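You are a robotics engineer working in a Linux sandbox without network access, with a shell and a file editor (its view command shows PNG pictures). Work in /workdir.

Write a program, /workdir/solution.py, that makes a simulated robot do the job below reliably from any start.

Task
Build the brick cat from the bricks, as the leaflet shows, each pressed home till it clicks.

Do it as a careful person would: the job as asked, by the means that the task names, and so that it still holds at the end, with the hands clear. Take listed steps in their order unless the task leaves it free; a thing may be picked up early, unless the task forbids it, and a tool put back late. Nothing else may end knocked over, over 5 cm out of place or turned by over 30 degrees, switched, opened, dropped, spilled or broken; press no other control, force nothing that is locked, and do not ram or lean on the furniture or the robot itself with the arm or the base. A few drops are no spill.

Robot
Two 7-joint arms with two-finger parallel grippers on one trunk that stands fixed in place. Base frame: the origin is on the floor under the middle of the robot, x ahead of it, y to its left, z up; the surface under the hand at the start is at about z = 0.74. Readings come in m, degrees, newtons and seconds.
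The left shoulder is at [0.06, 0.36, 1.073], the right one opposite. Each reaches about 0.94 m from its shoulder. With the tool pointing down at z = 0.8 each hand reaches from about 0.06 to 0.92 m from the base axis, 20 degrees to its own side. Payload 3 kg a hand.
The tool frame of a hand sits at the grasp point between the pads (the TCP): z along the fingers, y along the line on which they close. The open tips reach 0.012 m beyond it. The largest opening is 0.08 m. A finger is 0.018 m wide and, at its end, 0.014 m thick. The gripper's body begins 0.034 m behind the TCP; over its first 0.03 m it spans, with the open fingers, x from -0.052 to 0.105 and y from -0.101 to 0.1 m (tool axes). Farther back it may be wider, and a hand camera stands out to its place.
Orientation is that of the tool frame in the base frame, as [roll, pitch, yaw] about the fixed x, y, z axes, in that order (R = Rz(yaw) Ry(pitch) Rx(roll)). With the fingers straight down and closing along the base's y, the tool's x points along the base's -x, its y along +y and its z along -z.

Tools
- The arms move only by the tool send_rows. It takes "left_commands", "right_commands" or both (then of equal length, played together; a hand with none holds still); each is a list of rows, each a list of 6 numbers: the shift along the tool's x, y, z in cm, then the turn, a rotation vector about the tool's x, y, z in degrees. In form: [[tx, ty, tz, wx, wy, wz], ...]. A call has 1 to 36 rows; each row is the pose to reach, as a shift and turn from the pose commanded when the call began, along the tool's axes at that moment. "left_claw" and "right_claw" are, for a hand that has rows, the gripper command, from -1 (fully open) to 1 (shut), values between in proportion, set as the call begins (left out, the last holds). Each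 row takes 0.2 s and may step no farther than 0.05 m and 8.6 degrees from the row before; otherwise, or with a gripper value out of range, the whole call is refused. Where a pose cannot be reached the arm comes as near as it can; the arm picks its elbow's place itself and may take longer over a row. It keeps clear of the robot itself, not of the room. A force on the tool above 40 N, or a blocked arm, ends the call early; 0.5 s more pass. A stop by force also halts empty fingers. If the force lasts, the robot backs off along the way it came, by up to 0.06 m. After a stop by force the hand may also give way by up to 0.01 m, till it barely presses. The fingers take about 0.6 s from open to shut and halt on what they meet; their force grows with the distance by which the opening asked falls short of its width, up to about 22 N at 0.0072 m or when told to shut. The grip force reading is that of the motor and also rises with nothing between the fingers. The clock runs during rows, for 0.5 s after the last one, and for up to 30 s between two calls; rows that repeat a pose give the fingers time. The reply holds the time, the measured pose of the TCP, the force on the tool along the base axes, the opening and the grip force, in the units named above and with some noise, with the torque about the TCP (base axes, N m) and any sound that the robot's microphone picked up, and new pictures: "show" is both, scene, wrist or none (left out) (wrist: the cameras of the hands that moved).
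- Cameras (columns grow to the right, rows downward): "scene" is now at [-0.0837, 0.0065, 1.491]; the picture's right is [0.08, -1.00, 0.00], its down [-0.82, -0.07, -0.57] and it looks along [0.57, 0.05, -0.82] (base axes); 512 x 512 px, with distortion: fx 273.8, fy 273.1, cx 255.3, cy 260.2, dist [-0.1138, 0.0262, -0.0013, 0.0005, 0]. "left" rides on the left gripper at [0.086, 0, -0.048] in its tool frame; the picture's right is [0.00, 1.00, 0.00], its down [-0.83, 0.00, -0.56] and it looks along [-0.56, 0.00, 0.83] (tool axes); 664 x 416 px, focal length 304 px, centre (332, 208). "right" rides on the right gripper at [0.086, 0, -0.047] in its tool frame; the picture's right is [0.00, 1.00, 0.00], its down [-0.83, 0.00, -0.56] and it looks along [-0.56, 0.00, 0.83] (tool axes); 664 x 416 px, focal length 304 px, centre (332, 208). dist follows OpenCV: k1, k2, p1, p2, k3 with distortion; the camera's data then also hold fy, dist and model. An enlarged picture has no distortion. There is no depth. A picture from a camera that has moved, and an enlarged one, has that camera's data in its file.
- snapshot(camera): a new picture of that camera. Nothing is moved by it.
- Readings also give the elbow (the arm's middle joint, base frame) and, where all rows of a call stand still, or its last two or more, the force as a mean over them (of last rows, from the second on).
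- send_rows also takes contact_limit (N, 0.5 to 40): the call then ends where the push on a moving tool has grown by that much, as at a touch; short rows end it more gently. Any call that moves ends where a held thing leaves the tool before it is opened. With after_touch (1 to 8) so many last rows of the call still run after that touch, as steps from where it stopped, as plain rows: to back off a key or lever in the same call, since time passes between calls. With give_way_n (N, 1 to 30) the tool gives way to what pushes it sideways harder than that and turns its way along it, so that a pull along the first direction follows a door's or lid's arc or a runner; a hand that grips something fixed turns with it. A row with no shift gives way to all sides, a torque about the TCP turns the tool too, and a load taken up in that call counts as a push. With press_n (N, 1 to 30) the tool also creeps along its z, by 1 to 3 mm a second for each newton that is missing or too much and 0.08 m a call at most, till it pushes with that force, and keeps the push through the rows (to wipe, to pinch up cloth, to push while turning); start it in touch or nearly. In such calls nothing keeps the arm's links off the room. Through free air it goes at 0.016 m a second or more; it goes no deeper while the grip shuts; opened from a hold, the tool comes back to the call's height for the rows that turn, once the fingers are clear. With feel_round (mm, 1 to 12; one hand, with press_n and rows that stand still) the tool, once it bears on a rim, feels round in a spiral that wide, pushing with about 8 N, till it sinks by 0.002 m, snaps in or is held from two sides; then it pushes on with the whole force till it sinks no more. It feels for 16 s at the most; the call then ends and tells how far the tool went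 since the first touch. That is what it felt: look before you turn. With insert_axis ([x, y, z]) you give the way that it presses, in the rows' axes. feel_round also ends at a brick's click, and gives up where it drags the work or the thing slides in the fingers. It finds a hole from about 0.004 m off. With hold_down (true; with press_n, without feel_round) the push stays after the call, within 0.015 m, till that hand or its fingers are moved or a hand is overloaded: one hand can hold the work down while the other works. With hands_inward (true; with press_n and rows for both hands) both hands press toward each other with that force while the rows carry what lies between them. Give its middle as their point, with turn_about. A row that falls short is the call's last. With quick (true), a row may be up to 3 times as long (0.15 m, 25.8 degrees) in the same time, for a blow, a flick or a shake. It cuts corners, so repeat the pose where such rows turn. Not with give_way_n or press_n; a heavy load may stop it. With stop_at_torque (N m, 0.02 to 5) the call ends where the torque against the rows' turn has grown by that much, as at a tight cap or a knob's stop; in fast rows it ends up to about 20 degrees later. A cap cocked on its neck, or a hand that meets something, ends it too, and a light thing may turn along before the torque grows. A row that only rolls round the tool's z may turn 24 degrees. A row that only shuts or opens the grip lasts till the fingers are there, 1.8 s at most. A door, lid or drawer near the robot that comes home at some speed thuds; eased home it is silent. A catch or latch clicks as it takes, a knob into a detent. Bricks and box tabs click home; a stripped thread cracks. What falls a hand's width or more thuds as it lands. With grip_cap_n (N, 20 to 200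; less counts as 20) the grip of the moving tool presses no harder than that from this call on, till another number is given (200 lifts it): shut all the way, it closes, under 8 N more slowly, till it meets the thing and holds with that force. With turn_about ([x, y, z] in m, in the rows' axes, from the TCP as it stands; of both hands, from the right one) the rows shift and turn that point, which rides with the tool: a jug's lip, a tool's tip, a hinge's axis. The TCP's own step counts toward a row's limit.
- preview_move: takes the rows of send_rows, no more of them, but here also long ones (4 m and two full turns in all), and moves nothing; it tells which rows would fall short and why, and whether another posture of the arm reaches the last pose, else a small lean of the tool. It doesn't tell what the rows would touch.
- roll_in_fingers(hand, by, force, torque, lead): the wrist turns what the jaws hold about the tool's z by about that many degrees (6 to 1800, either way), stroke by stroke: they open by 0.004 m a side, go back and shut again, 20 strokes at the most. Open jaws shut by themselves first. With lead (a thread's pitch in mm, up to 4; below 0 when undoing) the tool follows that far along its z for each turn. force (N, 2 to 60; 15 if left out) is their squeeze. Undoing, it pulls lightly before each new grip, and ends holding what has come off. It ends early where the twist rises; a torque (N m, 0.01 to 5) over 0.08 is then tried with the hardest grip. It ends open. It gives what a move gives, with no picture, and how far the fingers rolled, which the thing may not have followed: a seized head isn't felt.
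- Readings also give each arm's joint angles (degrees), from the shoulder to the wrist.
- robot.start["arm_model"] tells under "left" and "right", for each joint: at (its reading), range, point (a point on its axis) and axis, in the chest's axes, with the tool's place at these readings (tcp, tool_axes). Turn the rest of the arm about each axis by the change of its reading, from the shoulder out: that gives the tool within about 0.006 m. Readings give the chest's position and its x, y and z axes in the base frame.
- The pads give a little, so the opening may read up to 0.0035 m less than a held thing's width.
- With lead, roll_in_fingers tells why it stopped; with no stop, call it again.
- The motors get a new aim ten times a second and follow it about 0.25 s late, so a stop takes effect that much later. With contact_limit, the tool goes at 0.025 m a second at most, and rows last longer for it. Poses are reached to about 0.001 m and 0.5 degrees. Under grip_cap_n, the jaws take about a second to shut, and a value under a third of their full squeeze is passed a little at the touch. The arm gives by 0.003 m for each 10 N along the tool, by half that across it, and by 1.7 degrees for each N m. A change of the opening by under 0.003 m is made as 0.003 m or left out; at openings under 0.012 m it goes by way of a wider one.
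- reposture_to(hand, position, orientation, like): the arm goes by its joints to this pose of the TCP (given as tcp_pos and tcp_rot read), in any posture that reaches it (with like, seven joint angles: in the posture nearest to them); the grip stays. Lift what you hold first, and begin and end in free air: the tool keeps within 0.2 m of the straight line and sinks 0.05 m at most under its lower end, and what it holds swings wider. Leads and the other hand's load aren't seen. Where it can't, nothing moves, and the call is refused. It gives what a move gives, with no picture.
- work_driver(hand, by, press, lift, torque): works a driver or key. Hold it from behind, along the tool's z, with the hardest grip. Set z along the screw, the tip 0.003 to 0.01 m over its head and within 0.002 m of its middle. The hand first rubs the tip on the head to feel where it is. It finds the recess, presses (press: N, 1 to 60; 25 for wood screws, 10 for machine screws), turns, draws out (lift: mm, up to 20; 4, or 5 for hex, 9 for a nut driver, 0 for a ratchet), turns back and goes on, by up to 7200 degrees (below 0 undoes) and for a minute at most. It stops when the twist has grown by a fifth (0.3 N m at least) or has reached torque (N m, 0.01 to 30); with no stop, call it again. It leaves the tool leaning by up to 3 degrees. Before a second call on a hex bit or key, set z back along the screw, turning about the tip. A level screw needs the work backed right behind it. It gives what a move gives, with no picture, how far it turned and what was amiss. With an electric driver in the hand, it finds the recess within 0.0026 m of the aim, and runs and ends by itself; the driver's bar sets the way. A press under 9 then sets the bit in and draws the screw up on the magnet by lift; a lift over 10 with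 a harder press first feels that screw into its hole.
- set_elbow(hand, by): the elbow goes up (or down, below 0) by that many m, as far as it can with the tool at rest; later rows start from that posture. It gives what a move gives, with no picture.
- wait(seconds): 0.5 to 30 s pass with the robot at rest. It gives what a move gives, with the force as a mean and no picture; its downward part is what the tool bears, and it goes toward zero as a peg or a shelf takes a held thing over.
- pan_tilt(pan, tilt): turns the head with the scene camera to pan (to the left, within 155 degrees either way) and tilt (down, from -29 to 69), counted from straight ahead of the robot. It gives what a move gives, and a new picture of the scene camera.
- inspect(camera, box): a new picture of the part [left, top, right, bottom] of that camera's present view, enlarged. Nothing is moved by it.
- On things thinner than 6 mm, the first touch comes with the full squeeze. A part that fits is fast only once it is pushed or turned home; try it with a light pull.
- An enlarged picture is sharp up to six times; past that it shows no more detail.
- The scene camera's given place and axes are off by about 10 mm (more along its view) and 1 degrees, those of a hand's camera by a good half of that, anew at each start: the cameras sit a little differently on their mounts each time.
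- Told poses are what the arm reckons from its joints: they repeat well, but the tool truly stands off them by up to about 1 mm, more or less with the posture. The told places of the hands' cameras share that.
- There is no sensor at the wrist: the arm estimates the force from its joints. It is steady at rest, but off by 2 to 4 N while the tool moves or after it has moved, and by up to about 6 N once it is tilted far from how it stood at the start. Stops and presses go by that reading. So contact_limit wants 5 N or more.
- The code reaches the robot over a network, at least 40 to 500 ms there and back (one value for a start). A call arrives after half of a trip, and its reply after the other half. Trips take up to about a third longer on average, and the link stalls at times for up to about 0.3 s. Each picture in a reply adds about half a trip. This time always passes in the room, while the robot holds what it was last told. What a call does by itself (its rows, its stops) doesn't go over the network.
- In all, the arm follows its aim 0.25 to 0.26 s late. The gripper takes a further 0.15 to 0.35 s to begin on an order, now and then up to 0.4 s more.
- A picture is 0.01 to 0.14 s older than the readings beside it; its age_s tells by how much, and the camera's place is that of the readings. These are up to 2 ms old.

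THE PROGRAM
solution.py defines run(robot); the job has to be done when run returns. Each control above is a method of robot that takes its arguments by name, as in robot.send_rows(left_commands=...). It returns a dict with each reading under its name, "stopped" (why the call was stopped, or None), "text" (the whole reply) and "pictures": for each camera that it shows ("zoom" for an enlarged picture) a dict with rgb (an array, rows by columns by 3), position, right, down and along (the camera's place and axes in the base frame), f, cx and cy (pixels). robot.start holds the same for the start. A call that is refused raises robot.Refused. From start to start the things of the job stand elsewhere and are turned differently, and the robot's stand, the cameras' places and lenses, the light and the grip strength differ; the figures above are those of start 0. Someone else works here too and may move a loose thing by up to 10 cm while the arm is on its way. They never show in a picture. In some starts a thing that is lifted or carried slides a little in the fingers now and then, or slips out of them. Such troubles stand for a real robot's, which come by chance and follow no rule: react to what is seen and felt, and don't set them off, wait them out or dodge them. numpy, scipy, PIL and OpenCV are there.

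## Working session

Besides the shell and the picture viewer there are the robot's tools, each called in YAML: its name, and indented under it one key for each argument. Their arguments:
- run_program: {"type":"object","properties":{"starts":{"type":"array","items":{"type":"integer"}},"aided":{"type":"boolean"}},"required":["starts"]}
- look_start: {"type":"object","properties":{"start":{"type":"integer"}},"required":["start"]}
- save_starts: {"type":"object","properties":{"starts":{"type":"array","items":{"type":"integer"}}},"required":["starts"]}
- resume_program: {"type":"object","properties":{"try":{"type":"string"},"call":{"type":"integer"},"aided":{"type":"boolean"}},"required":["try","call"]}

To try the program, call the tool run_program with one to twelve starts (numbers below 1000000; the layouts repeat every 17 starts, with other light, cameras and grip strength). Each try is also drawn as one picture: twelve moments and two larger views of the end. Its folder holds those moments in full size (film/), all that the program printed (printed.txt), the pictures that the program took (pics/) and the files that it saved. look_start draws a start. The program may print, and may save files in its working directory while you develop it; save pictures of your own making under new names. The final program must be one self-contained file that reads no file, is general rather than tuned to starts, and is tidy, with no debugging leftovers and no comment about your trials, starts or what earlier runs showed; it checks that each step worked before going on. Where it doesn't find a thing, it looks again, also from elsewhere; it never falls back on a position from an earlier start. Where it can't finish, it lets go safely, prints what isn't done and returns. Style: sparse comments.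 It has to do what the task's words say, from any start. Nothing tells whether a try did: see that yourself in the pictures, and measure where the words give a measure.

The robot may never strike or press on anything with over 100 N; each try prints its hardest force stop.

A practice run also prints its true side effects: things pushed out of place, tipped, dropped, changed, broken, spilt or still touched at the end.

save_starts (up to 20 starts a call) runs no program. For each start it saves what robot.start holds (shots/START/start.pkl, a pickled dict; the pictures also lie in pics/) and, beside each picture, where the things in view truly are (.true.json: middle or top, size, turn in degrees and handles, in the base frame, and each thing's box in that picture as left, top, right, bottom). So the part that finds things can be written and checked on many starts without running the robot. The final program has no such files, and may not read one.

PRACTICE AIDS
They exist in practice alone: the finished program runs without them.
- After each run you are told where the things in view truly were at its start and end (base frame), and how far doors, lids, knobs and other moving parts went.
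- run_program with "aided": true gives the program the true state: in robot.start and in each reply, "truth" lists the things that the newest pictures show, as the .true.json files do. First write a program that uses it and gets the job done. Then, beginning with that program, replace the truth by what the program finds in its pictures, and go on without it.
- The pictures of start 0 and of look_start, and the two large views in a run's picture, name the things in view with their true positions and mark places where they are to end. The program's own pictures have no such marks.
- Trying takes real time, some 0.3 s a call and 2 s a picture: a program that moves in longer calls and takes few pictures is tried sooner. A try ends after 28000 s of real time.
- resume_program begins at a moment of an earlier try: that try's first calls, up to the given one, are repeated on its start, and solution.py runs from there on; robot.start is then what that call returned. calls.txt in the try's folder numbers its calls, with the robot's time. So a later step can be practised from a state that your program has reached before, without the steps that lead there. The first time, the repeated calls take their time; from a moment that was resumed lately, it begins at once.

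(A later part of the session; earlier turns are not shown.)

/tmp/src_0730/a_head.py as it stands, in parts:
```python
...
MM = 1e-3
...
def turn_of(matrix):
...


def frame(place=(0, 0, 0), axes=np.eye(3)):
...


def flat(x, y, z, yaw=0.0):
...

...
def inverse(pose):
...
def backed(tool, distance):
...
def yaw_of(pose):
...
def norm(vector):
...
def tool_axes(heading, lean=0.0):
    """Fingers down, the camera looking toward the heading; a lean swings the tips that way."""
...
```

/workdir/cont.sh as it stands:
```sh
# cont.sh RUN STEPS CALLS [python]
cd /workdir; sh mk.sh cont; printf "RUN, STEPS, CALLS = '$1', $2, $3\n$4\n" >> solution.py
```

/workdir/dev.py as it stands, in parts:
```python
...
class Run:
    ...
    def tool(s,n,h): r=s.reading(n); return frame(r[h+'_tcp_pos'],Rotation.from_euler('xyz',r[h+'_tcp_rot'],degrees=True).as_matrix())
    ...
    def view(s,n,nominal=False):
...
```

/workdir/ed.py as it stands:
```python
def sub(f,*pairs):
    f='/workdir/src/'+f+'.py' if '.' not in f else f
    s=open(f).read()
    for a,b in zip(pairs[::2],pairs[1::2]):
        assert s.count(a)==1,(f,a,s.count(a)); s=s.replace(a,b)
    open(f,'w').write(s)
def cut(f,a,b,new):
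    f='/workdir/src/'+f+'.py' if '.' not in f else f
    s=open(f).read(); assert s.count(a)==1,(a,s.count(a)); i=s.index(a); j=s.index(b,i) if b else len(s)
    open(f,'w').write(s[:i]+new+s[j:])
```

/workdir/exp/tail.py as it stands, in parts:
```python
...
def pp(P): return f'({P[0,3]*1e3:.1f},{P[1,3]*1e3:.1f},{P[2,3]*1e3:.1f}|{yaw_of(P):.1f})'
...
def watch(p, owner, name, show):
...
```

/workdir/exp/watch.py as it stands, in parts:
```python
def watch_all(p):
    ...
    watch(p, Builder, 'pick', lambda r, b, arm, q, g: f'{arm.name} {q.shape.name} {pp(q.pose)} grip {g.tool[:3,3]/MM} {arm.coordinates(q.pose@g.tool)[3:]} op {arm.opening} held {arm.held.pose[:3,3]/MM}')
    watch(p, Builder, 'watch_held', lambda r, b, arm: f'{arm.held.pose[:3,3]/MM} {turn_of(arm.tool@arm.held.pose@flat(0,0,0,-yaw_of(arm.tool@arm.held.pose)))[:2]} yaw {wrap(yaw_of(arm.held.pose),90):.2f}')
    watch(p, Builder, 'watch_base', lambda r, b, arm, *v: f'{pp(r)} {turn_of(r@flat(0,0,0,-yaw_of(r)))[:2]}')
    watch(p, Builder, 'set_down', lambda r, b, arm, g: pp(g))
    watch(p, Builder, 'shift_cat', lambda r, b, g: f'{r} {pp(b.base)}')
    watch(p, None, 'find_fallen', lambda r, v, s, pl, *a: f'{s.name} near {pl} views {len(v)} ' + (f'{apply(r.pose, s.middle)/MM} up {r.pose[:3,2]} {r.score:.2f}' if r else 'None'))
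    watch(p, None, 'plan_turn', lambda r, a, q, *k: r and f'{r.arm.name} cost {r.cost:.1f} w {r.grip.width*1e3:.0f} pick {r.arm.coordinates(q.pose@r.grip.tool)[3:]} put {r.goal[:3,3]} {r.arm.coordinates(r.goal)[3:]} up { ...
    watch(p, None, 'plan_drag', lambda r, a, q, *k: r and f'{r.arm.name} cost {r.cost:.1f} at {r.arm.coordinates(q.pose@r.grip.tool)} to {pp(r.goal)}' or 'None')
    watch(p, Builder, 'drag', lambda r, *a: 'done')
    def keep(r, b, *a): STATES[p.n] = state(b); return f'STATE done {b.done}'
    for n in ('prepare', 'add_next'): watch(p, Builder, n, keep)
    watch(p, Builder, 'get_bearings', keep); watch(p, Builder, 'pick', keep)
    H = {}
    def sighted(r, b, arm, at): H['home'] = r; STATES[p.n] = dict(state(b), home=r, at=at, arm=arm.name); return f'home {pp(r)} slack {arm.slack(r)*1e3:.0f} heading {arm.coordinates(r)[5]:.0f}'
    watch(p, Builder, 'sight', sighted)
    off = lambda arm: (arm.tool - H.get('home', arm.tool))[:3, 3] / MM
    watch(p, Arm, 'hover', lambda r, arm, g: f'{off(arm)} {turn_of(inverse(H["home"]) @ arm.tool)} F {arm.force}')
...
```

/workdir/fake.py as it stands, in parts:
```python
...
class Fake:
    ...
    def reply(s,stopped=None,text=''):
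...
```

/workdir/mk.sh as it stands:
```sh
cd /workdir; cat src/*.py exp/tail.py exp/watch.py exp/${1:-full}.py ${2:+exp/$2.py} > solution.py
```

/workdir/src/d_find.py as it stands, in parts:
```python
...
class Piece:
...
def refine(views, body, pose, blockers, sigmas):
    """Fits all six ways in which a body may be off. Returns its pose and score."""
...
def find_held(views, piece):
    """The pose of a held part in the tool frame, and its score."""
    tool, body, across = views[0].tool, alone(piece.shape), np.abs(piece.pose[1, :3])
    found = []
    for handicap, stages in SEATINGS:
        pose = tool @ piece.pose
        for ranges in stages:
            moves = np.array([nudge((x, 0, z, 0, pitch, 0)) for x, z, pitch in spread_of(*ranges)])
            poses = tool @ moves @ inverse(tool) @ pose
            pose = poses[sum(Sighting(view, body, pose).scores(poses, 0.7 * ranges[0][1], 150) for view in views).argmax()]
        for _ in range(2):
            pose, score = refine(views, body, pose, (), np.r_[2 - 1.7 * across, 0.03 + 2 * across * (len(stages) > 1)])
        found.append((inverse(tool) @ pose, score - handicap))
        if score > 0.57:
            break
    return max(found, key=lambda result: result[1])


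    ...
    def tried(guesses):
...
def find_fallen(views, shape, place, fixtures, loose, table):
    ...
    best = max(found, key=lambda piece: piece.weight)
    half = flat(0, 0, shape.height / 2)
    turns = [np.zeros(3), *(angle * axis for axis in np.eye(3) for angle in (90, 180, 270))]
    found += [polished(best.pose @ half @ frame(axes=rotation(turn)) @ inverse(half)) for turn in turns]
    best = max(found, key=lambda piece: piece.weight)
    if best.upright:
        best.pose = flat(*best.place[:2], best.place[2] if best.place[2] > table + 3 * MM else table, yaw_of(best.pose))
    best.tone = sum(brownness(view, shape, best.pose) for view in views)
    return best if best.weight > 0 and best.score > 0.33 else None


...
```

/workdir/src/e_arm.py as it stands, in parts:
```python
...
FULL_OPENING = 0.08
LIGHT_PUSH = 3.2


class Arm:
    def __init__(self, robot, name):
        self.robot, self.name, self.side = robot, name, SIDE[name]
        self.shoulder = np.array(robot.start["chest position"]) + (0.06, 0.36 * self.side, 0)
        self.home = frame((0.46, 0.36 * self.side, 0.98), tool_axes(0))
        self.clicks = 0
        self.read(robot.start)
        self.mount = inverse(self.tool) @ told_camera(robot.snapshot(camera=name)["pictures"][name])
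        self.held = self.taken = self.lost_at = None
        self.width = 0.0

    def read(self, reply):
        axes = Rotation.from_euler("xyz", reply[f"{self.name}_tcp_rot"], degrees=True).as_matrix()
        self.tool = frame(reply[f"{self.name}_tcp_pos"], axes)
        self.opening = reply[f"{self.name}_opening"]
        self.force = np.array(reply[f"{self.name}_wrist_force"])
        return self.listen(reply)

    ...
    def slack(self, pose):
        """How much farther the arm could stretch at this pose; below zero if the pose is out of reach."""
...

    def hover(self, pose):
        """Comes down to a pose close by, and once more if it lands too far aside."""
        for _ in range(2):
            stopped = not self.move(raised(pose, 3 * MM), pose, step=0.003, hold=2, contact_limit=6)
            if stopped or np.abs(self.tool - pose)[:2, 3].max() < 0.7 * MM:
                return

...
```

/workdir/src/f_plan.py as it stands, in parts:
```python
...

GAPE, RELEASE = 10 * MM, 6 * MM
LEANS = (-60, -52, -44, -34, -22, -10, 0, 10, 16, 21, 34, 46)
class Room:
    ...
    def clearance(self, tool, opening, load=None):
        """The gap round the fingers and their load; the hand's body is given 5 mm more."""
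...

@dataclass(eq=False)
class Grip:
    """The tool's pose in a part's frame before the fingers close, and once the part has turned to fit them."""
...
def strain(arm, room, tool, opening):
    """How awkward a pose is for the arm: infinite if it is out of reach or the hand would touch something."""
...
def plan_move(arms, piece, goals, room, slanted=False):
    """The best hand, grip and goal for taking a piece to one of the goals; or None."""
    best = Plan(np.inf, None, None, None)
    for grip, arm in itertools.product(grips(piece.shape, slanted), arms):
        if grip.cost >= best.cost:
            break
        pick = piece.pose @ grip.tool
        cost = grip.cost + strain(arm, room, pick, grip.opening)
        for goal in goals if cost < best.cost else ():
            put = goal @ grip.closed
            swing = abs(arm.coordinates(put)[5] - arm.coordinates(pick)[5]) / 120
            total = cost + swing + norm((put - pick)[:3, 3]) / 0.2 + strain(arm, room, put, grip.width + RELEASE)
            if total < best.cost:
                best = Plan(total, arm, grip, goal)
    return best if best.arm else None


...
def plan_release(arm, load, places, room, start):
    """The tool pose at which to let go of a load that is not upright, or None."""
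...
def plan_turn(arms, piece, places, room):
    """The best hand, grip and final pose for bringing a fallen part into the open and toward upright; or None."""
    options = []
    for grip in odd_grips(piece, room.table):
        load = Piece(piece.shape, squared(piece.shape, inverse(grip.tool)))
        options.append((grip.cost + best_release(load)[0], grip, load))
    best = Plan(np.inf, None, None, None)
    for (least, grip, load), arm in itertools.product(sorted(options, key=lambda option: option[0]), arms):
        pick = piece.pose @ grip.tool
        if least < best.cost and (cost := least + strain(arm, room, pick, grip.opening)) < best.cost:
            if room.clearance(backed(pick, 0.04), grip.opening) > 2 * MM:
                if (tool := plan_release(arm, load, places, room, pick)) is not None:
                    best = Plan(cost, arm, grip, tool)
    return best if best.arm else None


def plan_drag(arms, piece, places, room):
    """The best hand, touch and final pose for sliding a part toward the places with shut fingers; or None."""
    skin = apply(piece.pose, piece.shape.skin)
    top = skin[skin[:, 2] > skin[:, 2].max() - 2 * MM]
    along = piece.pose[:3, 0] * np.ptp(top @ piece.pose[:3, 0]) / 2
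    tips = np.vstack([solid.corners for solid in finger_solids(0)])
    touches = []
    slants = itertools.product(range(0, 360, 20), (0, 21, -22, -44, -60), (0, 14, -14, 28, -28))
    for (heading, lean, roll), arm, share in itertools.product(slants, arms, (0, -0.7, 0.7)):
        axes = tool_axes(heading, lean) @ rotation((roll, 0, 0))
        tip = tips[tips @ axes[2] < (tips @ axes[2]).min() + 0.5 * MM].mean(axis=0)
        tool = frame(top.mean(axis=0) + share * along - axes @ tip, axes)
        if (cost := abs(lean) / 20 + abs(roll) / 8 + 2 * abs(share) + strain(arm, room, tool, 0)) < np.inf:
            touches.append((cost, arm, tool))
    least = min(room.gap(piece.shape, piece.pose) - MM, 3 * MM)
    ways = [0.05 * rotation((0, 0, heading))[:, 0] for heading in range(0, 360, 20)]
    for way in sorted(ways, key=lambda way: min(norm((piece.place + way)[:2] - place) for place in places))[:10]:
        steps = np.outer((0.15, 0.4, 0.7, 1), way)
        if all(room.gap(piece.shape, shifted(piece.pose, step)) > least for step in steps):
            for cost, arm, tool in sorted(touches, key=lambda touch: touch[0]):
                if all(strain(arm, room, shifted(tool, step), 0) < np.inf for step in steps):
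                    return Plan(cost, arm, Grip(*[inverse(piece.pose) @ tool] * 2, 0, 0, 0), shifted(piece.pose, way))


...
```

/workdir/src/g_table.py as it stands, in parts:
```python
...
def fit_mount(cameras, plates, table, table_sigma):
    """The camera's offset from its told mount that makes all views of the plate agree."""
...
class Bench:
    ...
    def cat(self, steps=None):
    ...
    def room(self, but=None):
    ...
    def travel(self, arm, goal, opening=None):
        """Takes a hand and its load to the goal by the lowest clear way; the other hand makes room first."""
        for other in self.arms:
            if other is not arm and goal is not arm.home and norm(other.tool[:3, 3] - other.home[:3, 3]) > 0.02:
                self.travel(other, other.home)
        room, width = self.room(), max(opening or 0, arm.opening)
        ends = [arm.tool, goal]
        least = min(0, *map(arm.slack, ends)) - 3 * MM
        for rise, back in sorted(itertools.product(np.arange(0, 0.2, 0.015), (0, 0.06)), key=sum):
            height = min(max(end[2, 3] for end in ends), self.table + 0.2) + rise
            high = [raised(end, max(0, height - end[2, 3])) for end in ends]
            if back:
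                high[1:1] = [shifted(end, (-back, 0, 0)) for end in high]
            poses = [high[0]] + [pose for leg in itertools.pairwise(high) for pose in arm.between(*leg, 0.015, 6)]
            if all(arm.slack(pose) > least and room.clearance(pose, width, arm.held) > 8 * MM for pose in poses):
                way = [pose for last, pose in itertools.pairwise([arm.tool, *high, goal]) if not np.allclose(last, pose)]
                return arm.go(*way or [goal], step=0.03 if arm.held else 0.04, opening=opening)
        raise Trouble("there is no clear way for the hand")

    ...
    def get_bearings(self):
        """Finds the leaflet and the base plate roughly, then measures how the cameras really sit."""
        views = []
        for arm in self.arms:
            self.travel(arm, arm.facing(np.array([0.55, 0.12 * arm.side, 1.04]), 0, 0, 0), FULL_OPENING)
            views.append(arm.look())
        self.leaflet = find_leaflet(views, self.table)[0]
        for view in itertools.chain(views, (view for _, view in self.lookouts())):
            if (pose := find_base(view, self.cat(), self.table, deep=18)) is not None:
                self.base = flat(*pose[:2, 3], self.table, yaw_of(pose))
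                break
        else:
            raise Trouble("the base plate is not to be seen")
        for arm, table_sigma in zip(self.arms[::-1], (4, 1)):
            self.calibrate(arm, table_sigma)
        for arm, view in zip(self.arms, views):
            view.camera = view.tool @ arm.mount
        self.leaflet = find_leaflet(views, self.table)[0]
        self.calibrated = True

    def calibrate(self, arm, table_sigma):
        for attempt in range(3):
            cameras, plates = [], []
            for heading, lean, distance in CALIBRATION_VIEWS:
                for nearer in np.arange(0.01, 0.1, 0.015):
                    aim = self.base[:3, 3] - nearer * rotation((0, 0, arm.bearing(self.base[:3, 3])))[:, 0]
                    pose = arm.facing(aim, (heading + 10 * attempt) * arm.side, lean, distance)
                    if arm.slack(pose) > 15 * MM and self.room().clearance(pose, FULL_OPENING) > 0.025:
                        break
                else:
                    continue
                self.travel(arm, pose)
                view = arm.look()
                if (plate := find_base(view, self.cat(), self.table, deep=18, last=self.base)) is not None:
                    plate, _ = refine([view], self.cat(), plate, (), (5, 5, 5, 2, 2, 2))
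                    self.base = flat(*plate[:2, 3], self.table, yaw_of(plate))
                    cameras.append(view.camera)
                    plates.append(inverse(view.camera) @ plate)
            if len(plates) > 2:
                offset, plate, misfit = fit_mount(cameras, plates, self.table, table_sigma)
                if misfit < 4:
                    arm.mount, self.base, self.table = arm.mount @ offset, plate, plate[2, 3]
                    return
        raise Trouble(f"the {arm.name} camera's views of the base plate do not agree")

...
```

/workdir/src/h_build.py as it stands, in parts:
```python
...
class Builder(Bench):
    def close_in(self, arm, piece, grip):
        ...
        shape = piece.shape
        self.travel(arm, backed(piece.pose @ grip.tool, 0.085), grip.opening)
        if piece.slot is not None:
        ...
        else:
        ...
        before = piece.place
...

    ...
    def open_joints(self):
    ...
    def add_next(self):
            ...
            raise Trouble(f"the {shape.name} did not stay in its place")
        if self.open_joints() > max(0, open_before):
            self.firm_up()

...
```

View /tmp/sc.png

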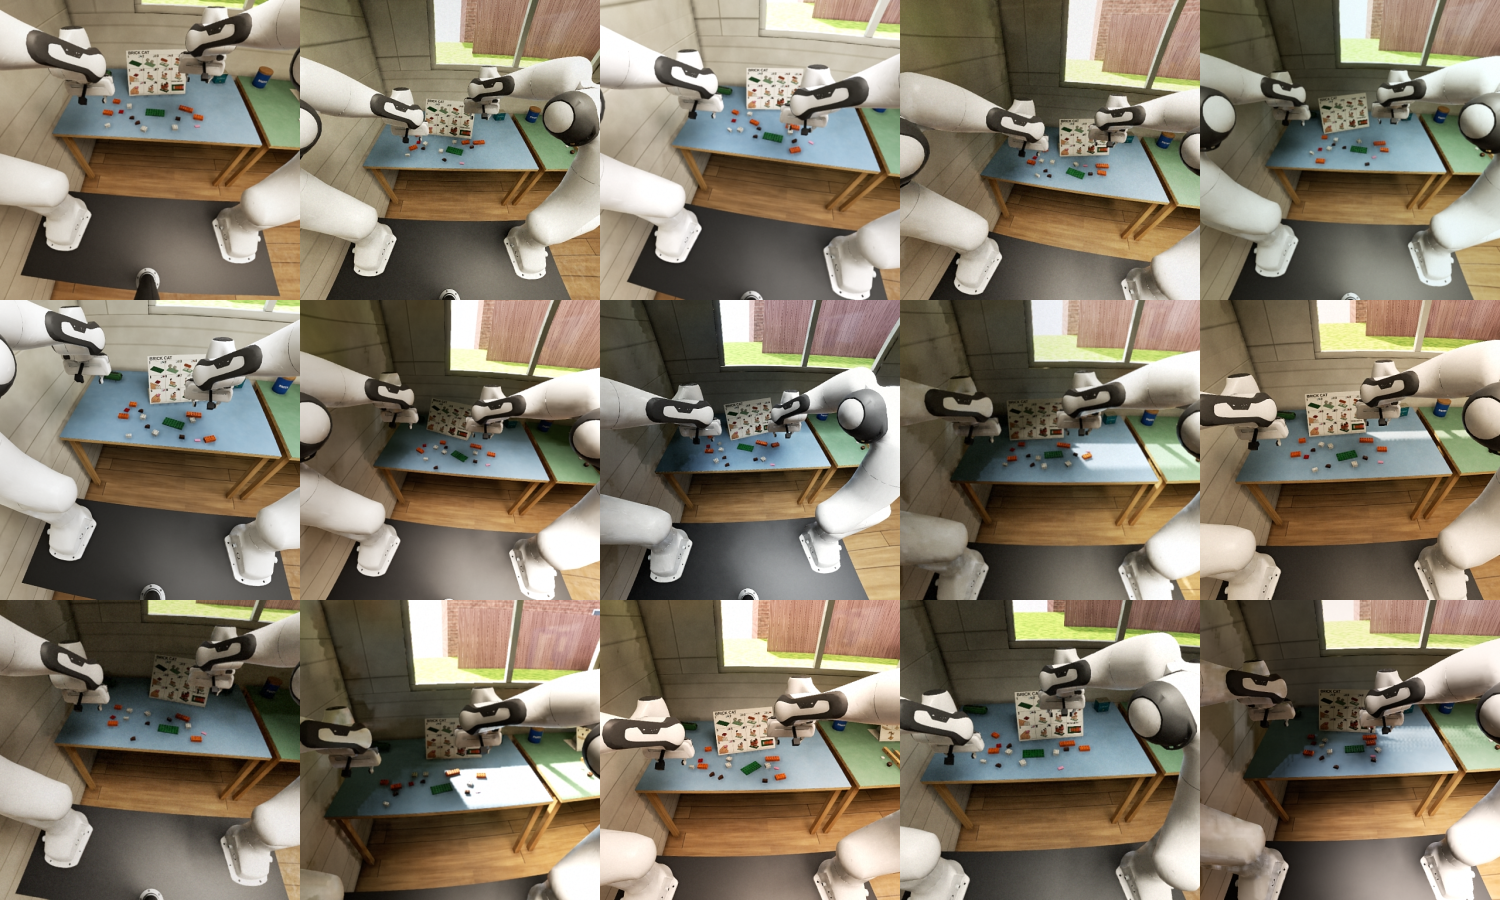

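```bash
cd /workdir && cat > /tmp/e1.py <<'E'
from ed import *
sub('e_arm',
"frame((0.46, 0.36 * self.side, 0.98), tool_axes(0))","frame((0.63, 0.42 * self.side, 0.99), tool_axes(0))",
"LIGHT_PUSH = 3.2\n","LIGHT_PUSH = 3.2\nHOME_JOINTS = [0, 10, 0, 115, 0, 55, 0]\n",
"        self.width = 0.0\n","        self.width = 0.0\n        self.tried = []\n",
"""        self.force = np.array(reply[f"{self.name}_wrist_force"])
""","""        self.wound = np.abs(reply[f"{self.name}_joint angles"])[[0, 2]].max() > 75
        self.force = np.array(reply[f"{self.name}_wrist_force"])
""",
"""    def hover(self, pose):""","""    def unwind(self):
        \"\"\"Brings a shoulder that has wound toward its stops back to the usual posture.\"\"\"
        self.read(self.robot.reposture_to(hand=self.name, position=self.home[:3, 3].tolist(),
                                          orientation=[180, 0, 180], like=HOME_JOINTS))

    def hover(self, pose):""")
sub('g_table',
"""        for other in self.arms:
            if other is not arm and goal is not arm.home and norm(other.tool[:3, 3] - other.home[:3, 3]) > 0.02:
                self.travel(other, other.home)
        room, width""","""        for other in self.arms:
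            if other is not arm or arm.wound:
                self.go_home(other)
        self.cross(arm, goal, opening)

    def go_home(self, arm):
        for _ in range(3):
            if norm(arm.tool[:3, 3] - arm.home[:3, 3]) > 0.02:
                with contextlib.suppress(Trouble if arm.wound else ()):
                    self.cross(arm, arm.home)
        if arm.wound and norm(arm.tool[:3, 3] - arm.home[:3, 3]) < 0.1:
            with contextlib.suppress(arm.robot.Refused):
                arm.unwind()

    def cross(self, arm, goal, opening=None):
        room, width""",
"""            cameras, plates = [], []
""","""            found = []
""",
"""                    plate, _ = refine([view], self.cat(), plate, (), (5, 5, 5, 2, 2, 2))
                    self.base = flat(*plate[:2, 3], self.table, yaw_of(plate))
                    cameras.append(view.camera)
                    plates.append(inverse(view.camera) @ plate)
            if len(plates) > 2:
                offset, plate, misfit = fit_mount(cameras, plates, self.table, table_sigma)
""","""                    plate, score = refine([view], self.cat(), plate, (), (5, 5, 5, 2, 2, 2))
                    self.base = flat(*plate[:2, 3], self.table, yaw_of(plate))
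                    found.append((score, view.camera, inverse(view.camera) @ plate))
            good = [pair for score, *pair in found if score > 0.65 * max(other[0] for other in found)]
            if len(good) > 2:
                offset, plate, misfit = fit_mount(*zip(*good), self.table, table_sigma)
""")
sub('f_plan',
"""@dataclass(eq=False)
class Plan:""","""def strain_to_take(arm, room, tool, opening):
    \"\"\"As strain, with the way to the pose; a grip that has come to nothing before counts as awkward.\"\"\"
    cost = strain(arm, room, tool, opening)
    if cost == np.inf or arm.slack(backed(tool, APPROACH)) < 0 or room.clearance(backed(tool, 0.04), opening) < 2 * MM:
        return np.inf
    return cost + 8 * sum(norm((tool - other)[:3, 3]) < 0.015 and norm(turn_of(inverse(tool) @ other)) < 20
                          for other in arm.tried)


@dataclass(eq=False)
class Plan:""",
"GAPE, RELEASE = 10 * MM, 6 * MM","GAPE, RELEASE, APPROACH = 10 * MM, 6 * MM, 85 * MM",
"cost = grip.cost + strain(arm, room, pick, grip.opening)\n","cost = grip.cost + strain_to_take(arm, room, pick, grip.opening)\n",
"""least + strain(arm, room, pick, grip.opening)) < best.cost:
            if room.clearance(backed(pick, 0.04), grip.opening) > 2 * MM:
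                if (tool := plan_release(arm, load, places, room, pick)) is not None:
                    best = Plan(cost, arm, grip, tool)""","""least + strain_to_take(arm, room, pick, grip.opening)) < best.cost:
            if (tool := plan_release(arm, load, places, room, pick)) is not None:
                best = Plan(cost, arm, grip, tool)""",
"2 * abs(share) + strain(arm, room, tool, 0))","2 * abs(share) + strain_to_take(arm, room, tool, 0))")
sub('h_build',
"""        self.travel(arm, backed(piece.pose @ grip.tool, 0.085), grip.opening)""",
"""        arm.tried.append(piece.pose @ grip.tool)
        self.travel(arm, backed(piece.pose @ grip.tool, APPROACH), grip.opening)""",
"""        for arm in self.arms:
            self.travel(arm, arm.home)""","""        for arm in self.arms:
            self.go_home(arm)""")
sub('d_find',"best.score > 0.33 else None","best.score > 0.38 else None")
E
PYTHONPATH=. python /tmp/e1.py; grep -n "force\b" src/*.py | grep "self.force\|arm.force"; grep -n "joint\|reposture" fake.py | head
```

```text
src/e_arm.py:32:        self.force = np.array(reply[f"{self.name}_wrist_force"])
```

```bash
cd /workdir && cat > /tmp/e2.py <<'E'
from ed import *
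cut('g_table',"    def go_home(self, arm):","    def cross(",'''    def go_home(self, arm):
        if norm(arm.tool[:3, 3] - arm.home[:3, 3]) > 0.02:
            self.cross(arm, arm.home)
        if arm.wound:
            arm.unwind()

''')
sub('e_arm','''        self.read(self.robot.reposture_to(hand=self.name, position=self.home[:3, 3].tolist(),
                                          orientation=[180, 0, 180], like=HOME_JOINTS))
''','''        with contextlib.suppress(self.robot.Refused):
            self.read(self.robot.reposture_to(hand=self.name, position=self.home[:3, 3].tolist(),
                                              orientation=[180, 0, 180], like=HOME_JOINTS))
''')
sub('h_build',"""        if self.open_joints() > max(0, open_before):
""","""        arm.tried.clear()
        if self.open_joints() > max(0, open_before):
""")
sub('exp/watch.py',"    watch(p, Builder, 'drag',","""    watch(p, Arm, 'unwind', lambda r, arm: f'{arm.name} {p.log[p.n][0]} {p.log[p.n][2].get(arm.name + "_joint angles")} {pp(arm.tool)}')
    watch(p, Builder, 'drag',""")
E
PYTHONPATH=. python /tmp/e2.py; grep -n "_opening'" fake.py | head -3 | cut -c1-250
```

```text
25:            r[h+'_tcp_pos']=list(s.tool[h][:3,3].round(4)); r[h+'_tcp_rot']=list(Rotation.from_matrix(s.tool[h][:3,:3]).as_euler('xyz',degrees=True).round(1)); r[h+'_opening']=s.op[h]; r[h+'_wrist_force']=[0,0,0.]
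```

```bash
cd /workdir && sed -i "25s/\$/; r[h+'_joint angles']=[0.]*7/" fake.py && sh cont.sh 027_start408 1 60 && echo ok
```

```text
ok
```

resume_program:
  try: "027_start408"
  call: 257

```text
start 408: the program ran to its end; ended at 749 s after 50 calls; force stops 0; side effects: none; picture: runs/028_start408/film.png
truly, at the start (base frame, m): green base plate middle [0.742, 0.013, 0.745], turned -93.0 degrees; white two-by-two brick middle [0.607, -0.113, 0.752], turned 96.0 degrees; white two-by-two brick middle [0.581, 0.075, 0.752], turned 66.0 degrees; orange two-by-six brick middle [0.787, -0.195, 0.752], turned 70.0 degrees; orange two-by-four brick middle [0.711, -0.27, 0.752], turned 79.0 degrees; white two-by-two brick middle [0.789, 0.192, 0.752], turned 101.0 degrees; red two-by-two building plate middle [0.735, 0.241, 0.745], turned 86.0 degrees; brown one-by-two brick middle [0.688, -0.136, 0.752], turned 78.0 degrees; orange two-by-three brick middle [0.835, 0.29, 0.752], turned 80.0 degrees; white one-by-two brick middle [0.597, 0.302, 0.752], turned 121.0 degrees; orange two-by-four brick middle [0.714, 0.325, 0.752], turned -99.0 degrees; pink one-by-two building tile middle [0.636, -0.257, 0.743], turned -81.0 degrees; brown one-by-two sloped brick middle [0.677, 0.161, 0.752], turned 83.0 degrees; brown one-by-two sloped brick middle [0.633, 0.119, 0.752], turned 112.0 degrees
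truly, at the end (base frame, m): green base plate middle [0.704, 0.013, 0.745], turned -94.0 degrees; white two-by-two brick middle [0.624, -0.184, 0.752], turned 125.0 degrees; white two-by-two brick middle [0.702, -0.019, 0.758], turned 86.0 degrees; orange two-by-six brick middle [0.704, 0.013, 0.777], turned 86.0 degrees; orange two-by-four brick middle [0.711, -0.27, 0.752], turned 79.0 degrees; red two-by-two building plate middle [0.735, 0.241, 0.745], turned 86.0 degrees; brown one-by-two brick middle [0.688, -0.136, 0.752], turned 78.0 degrees; orange two-by-three brick middle [0.835, 0.29, 0.752], turned 80.0 degrees; white one-by-two brick middle [0.597, 0.302, 0.752], turned 121.0 degrees; orange two-by-four brick middle [0.714, 0.325, 0.752], turned -99.0 degrees; pink one-by-two building tile middle [0.636, -0.257, 0.743], turned -81.0 degrees; brown one-by-two sloped brick middle [0.682, 0.179, 0.752], turned 84.0 degrees; brown one-by-two sloped brick middle [0.633, 0.119, 0.752], turned 112.0 degrees; leaflet middle [1.039, 0.017, 0.873], turned -82.0 degrees
Step 3: the right hand was held up on its way.
[262] set_down TROUBLE the right hand was held up on its way
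[264] unwind 13s right reposture_to [-3.4, 9.3, -2.7, 119.2, 0.7, 51.3, -6.4] (629.6,-420.3,989.8|179.9)
[270] set_down 54s (780.0,-120.0,756.4|-97.2)
[280] pick 27s left brown sloped brick (677.0,162.0,741.1|83.3) grip [-5. 0. 15.] [0. -0. 83.3] op 0.015 held [-5.15 -0. 15.26]
[286] set_down 17s (679.4,174.9,756.4|-96.8)
[294] pick 32s right orange 2x6 brick (780.1,-119.8,741.1|82.6) grip [0. 0. 15.] [0. -0. 82.6] op 0.0309 held [0.18 -0. 14.76]
[307] is_on 1s True 0.84
```

```bash
cd /workdir; cp -r src /tmp/src_0850; sh mk.sh full slip
```

```text
(no output)
```

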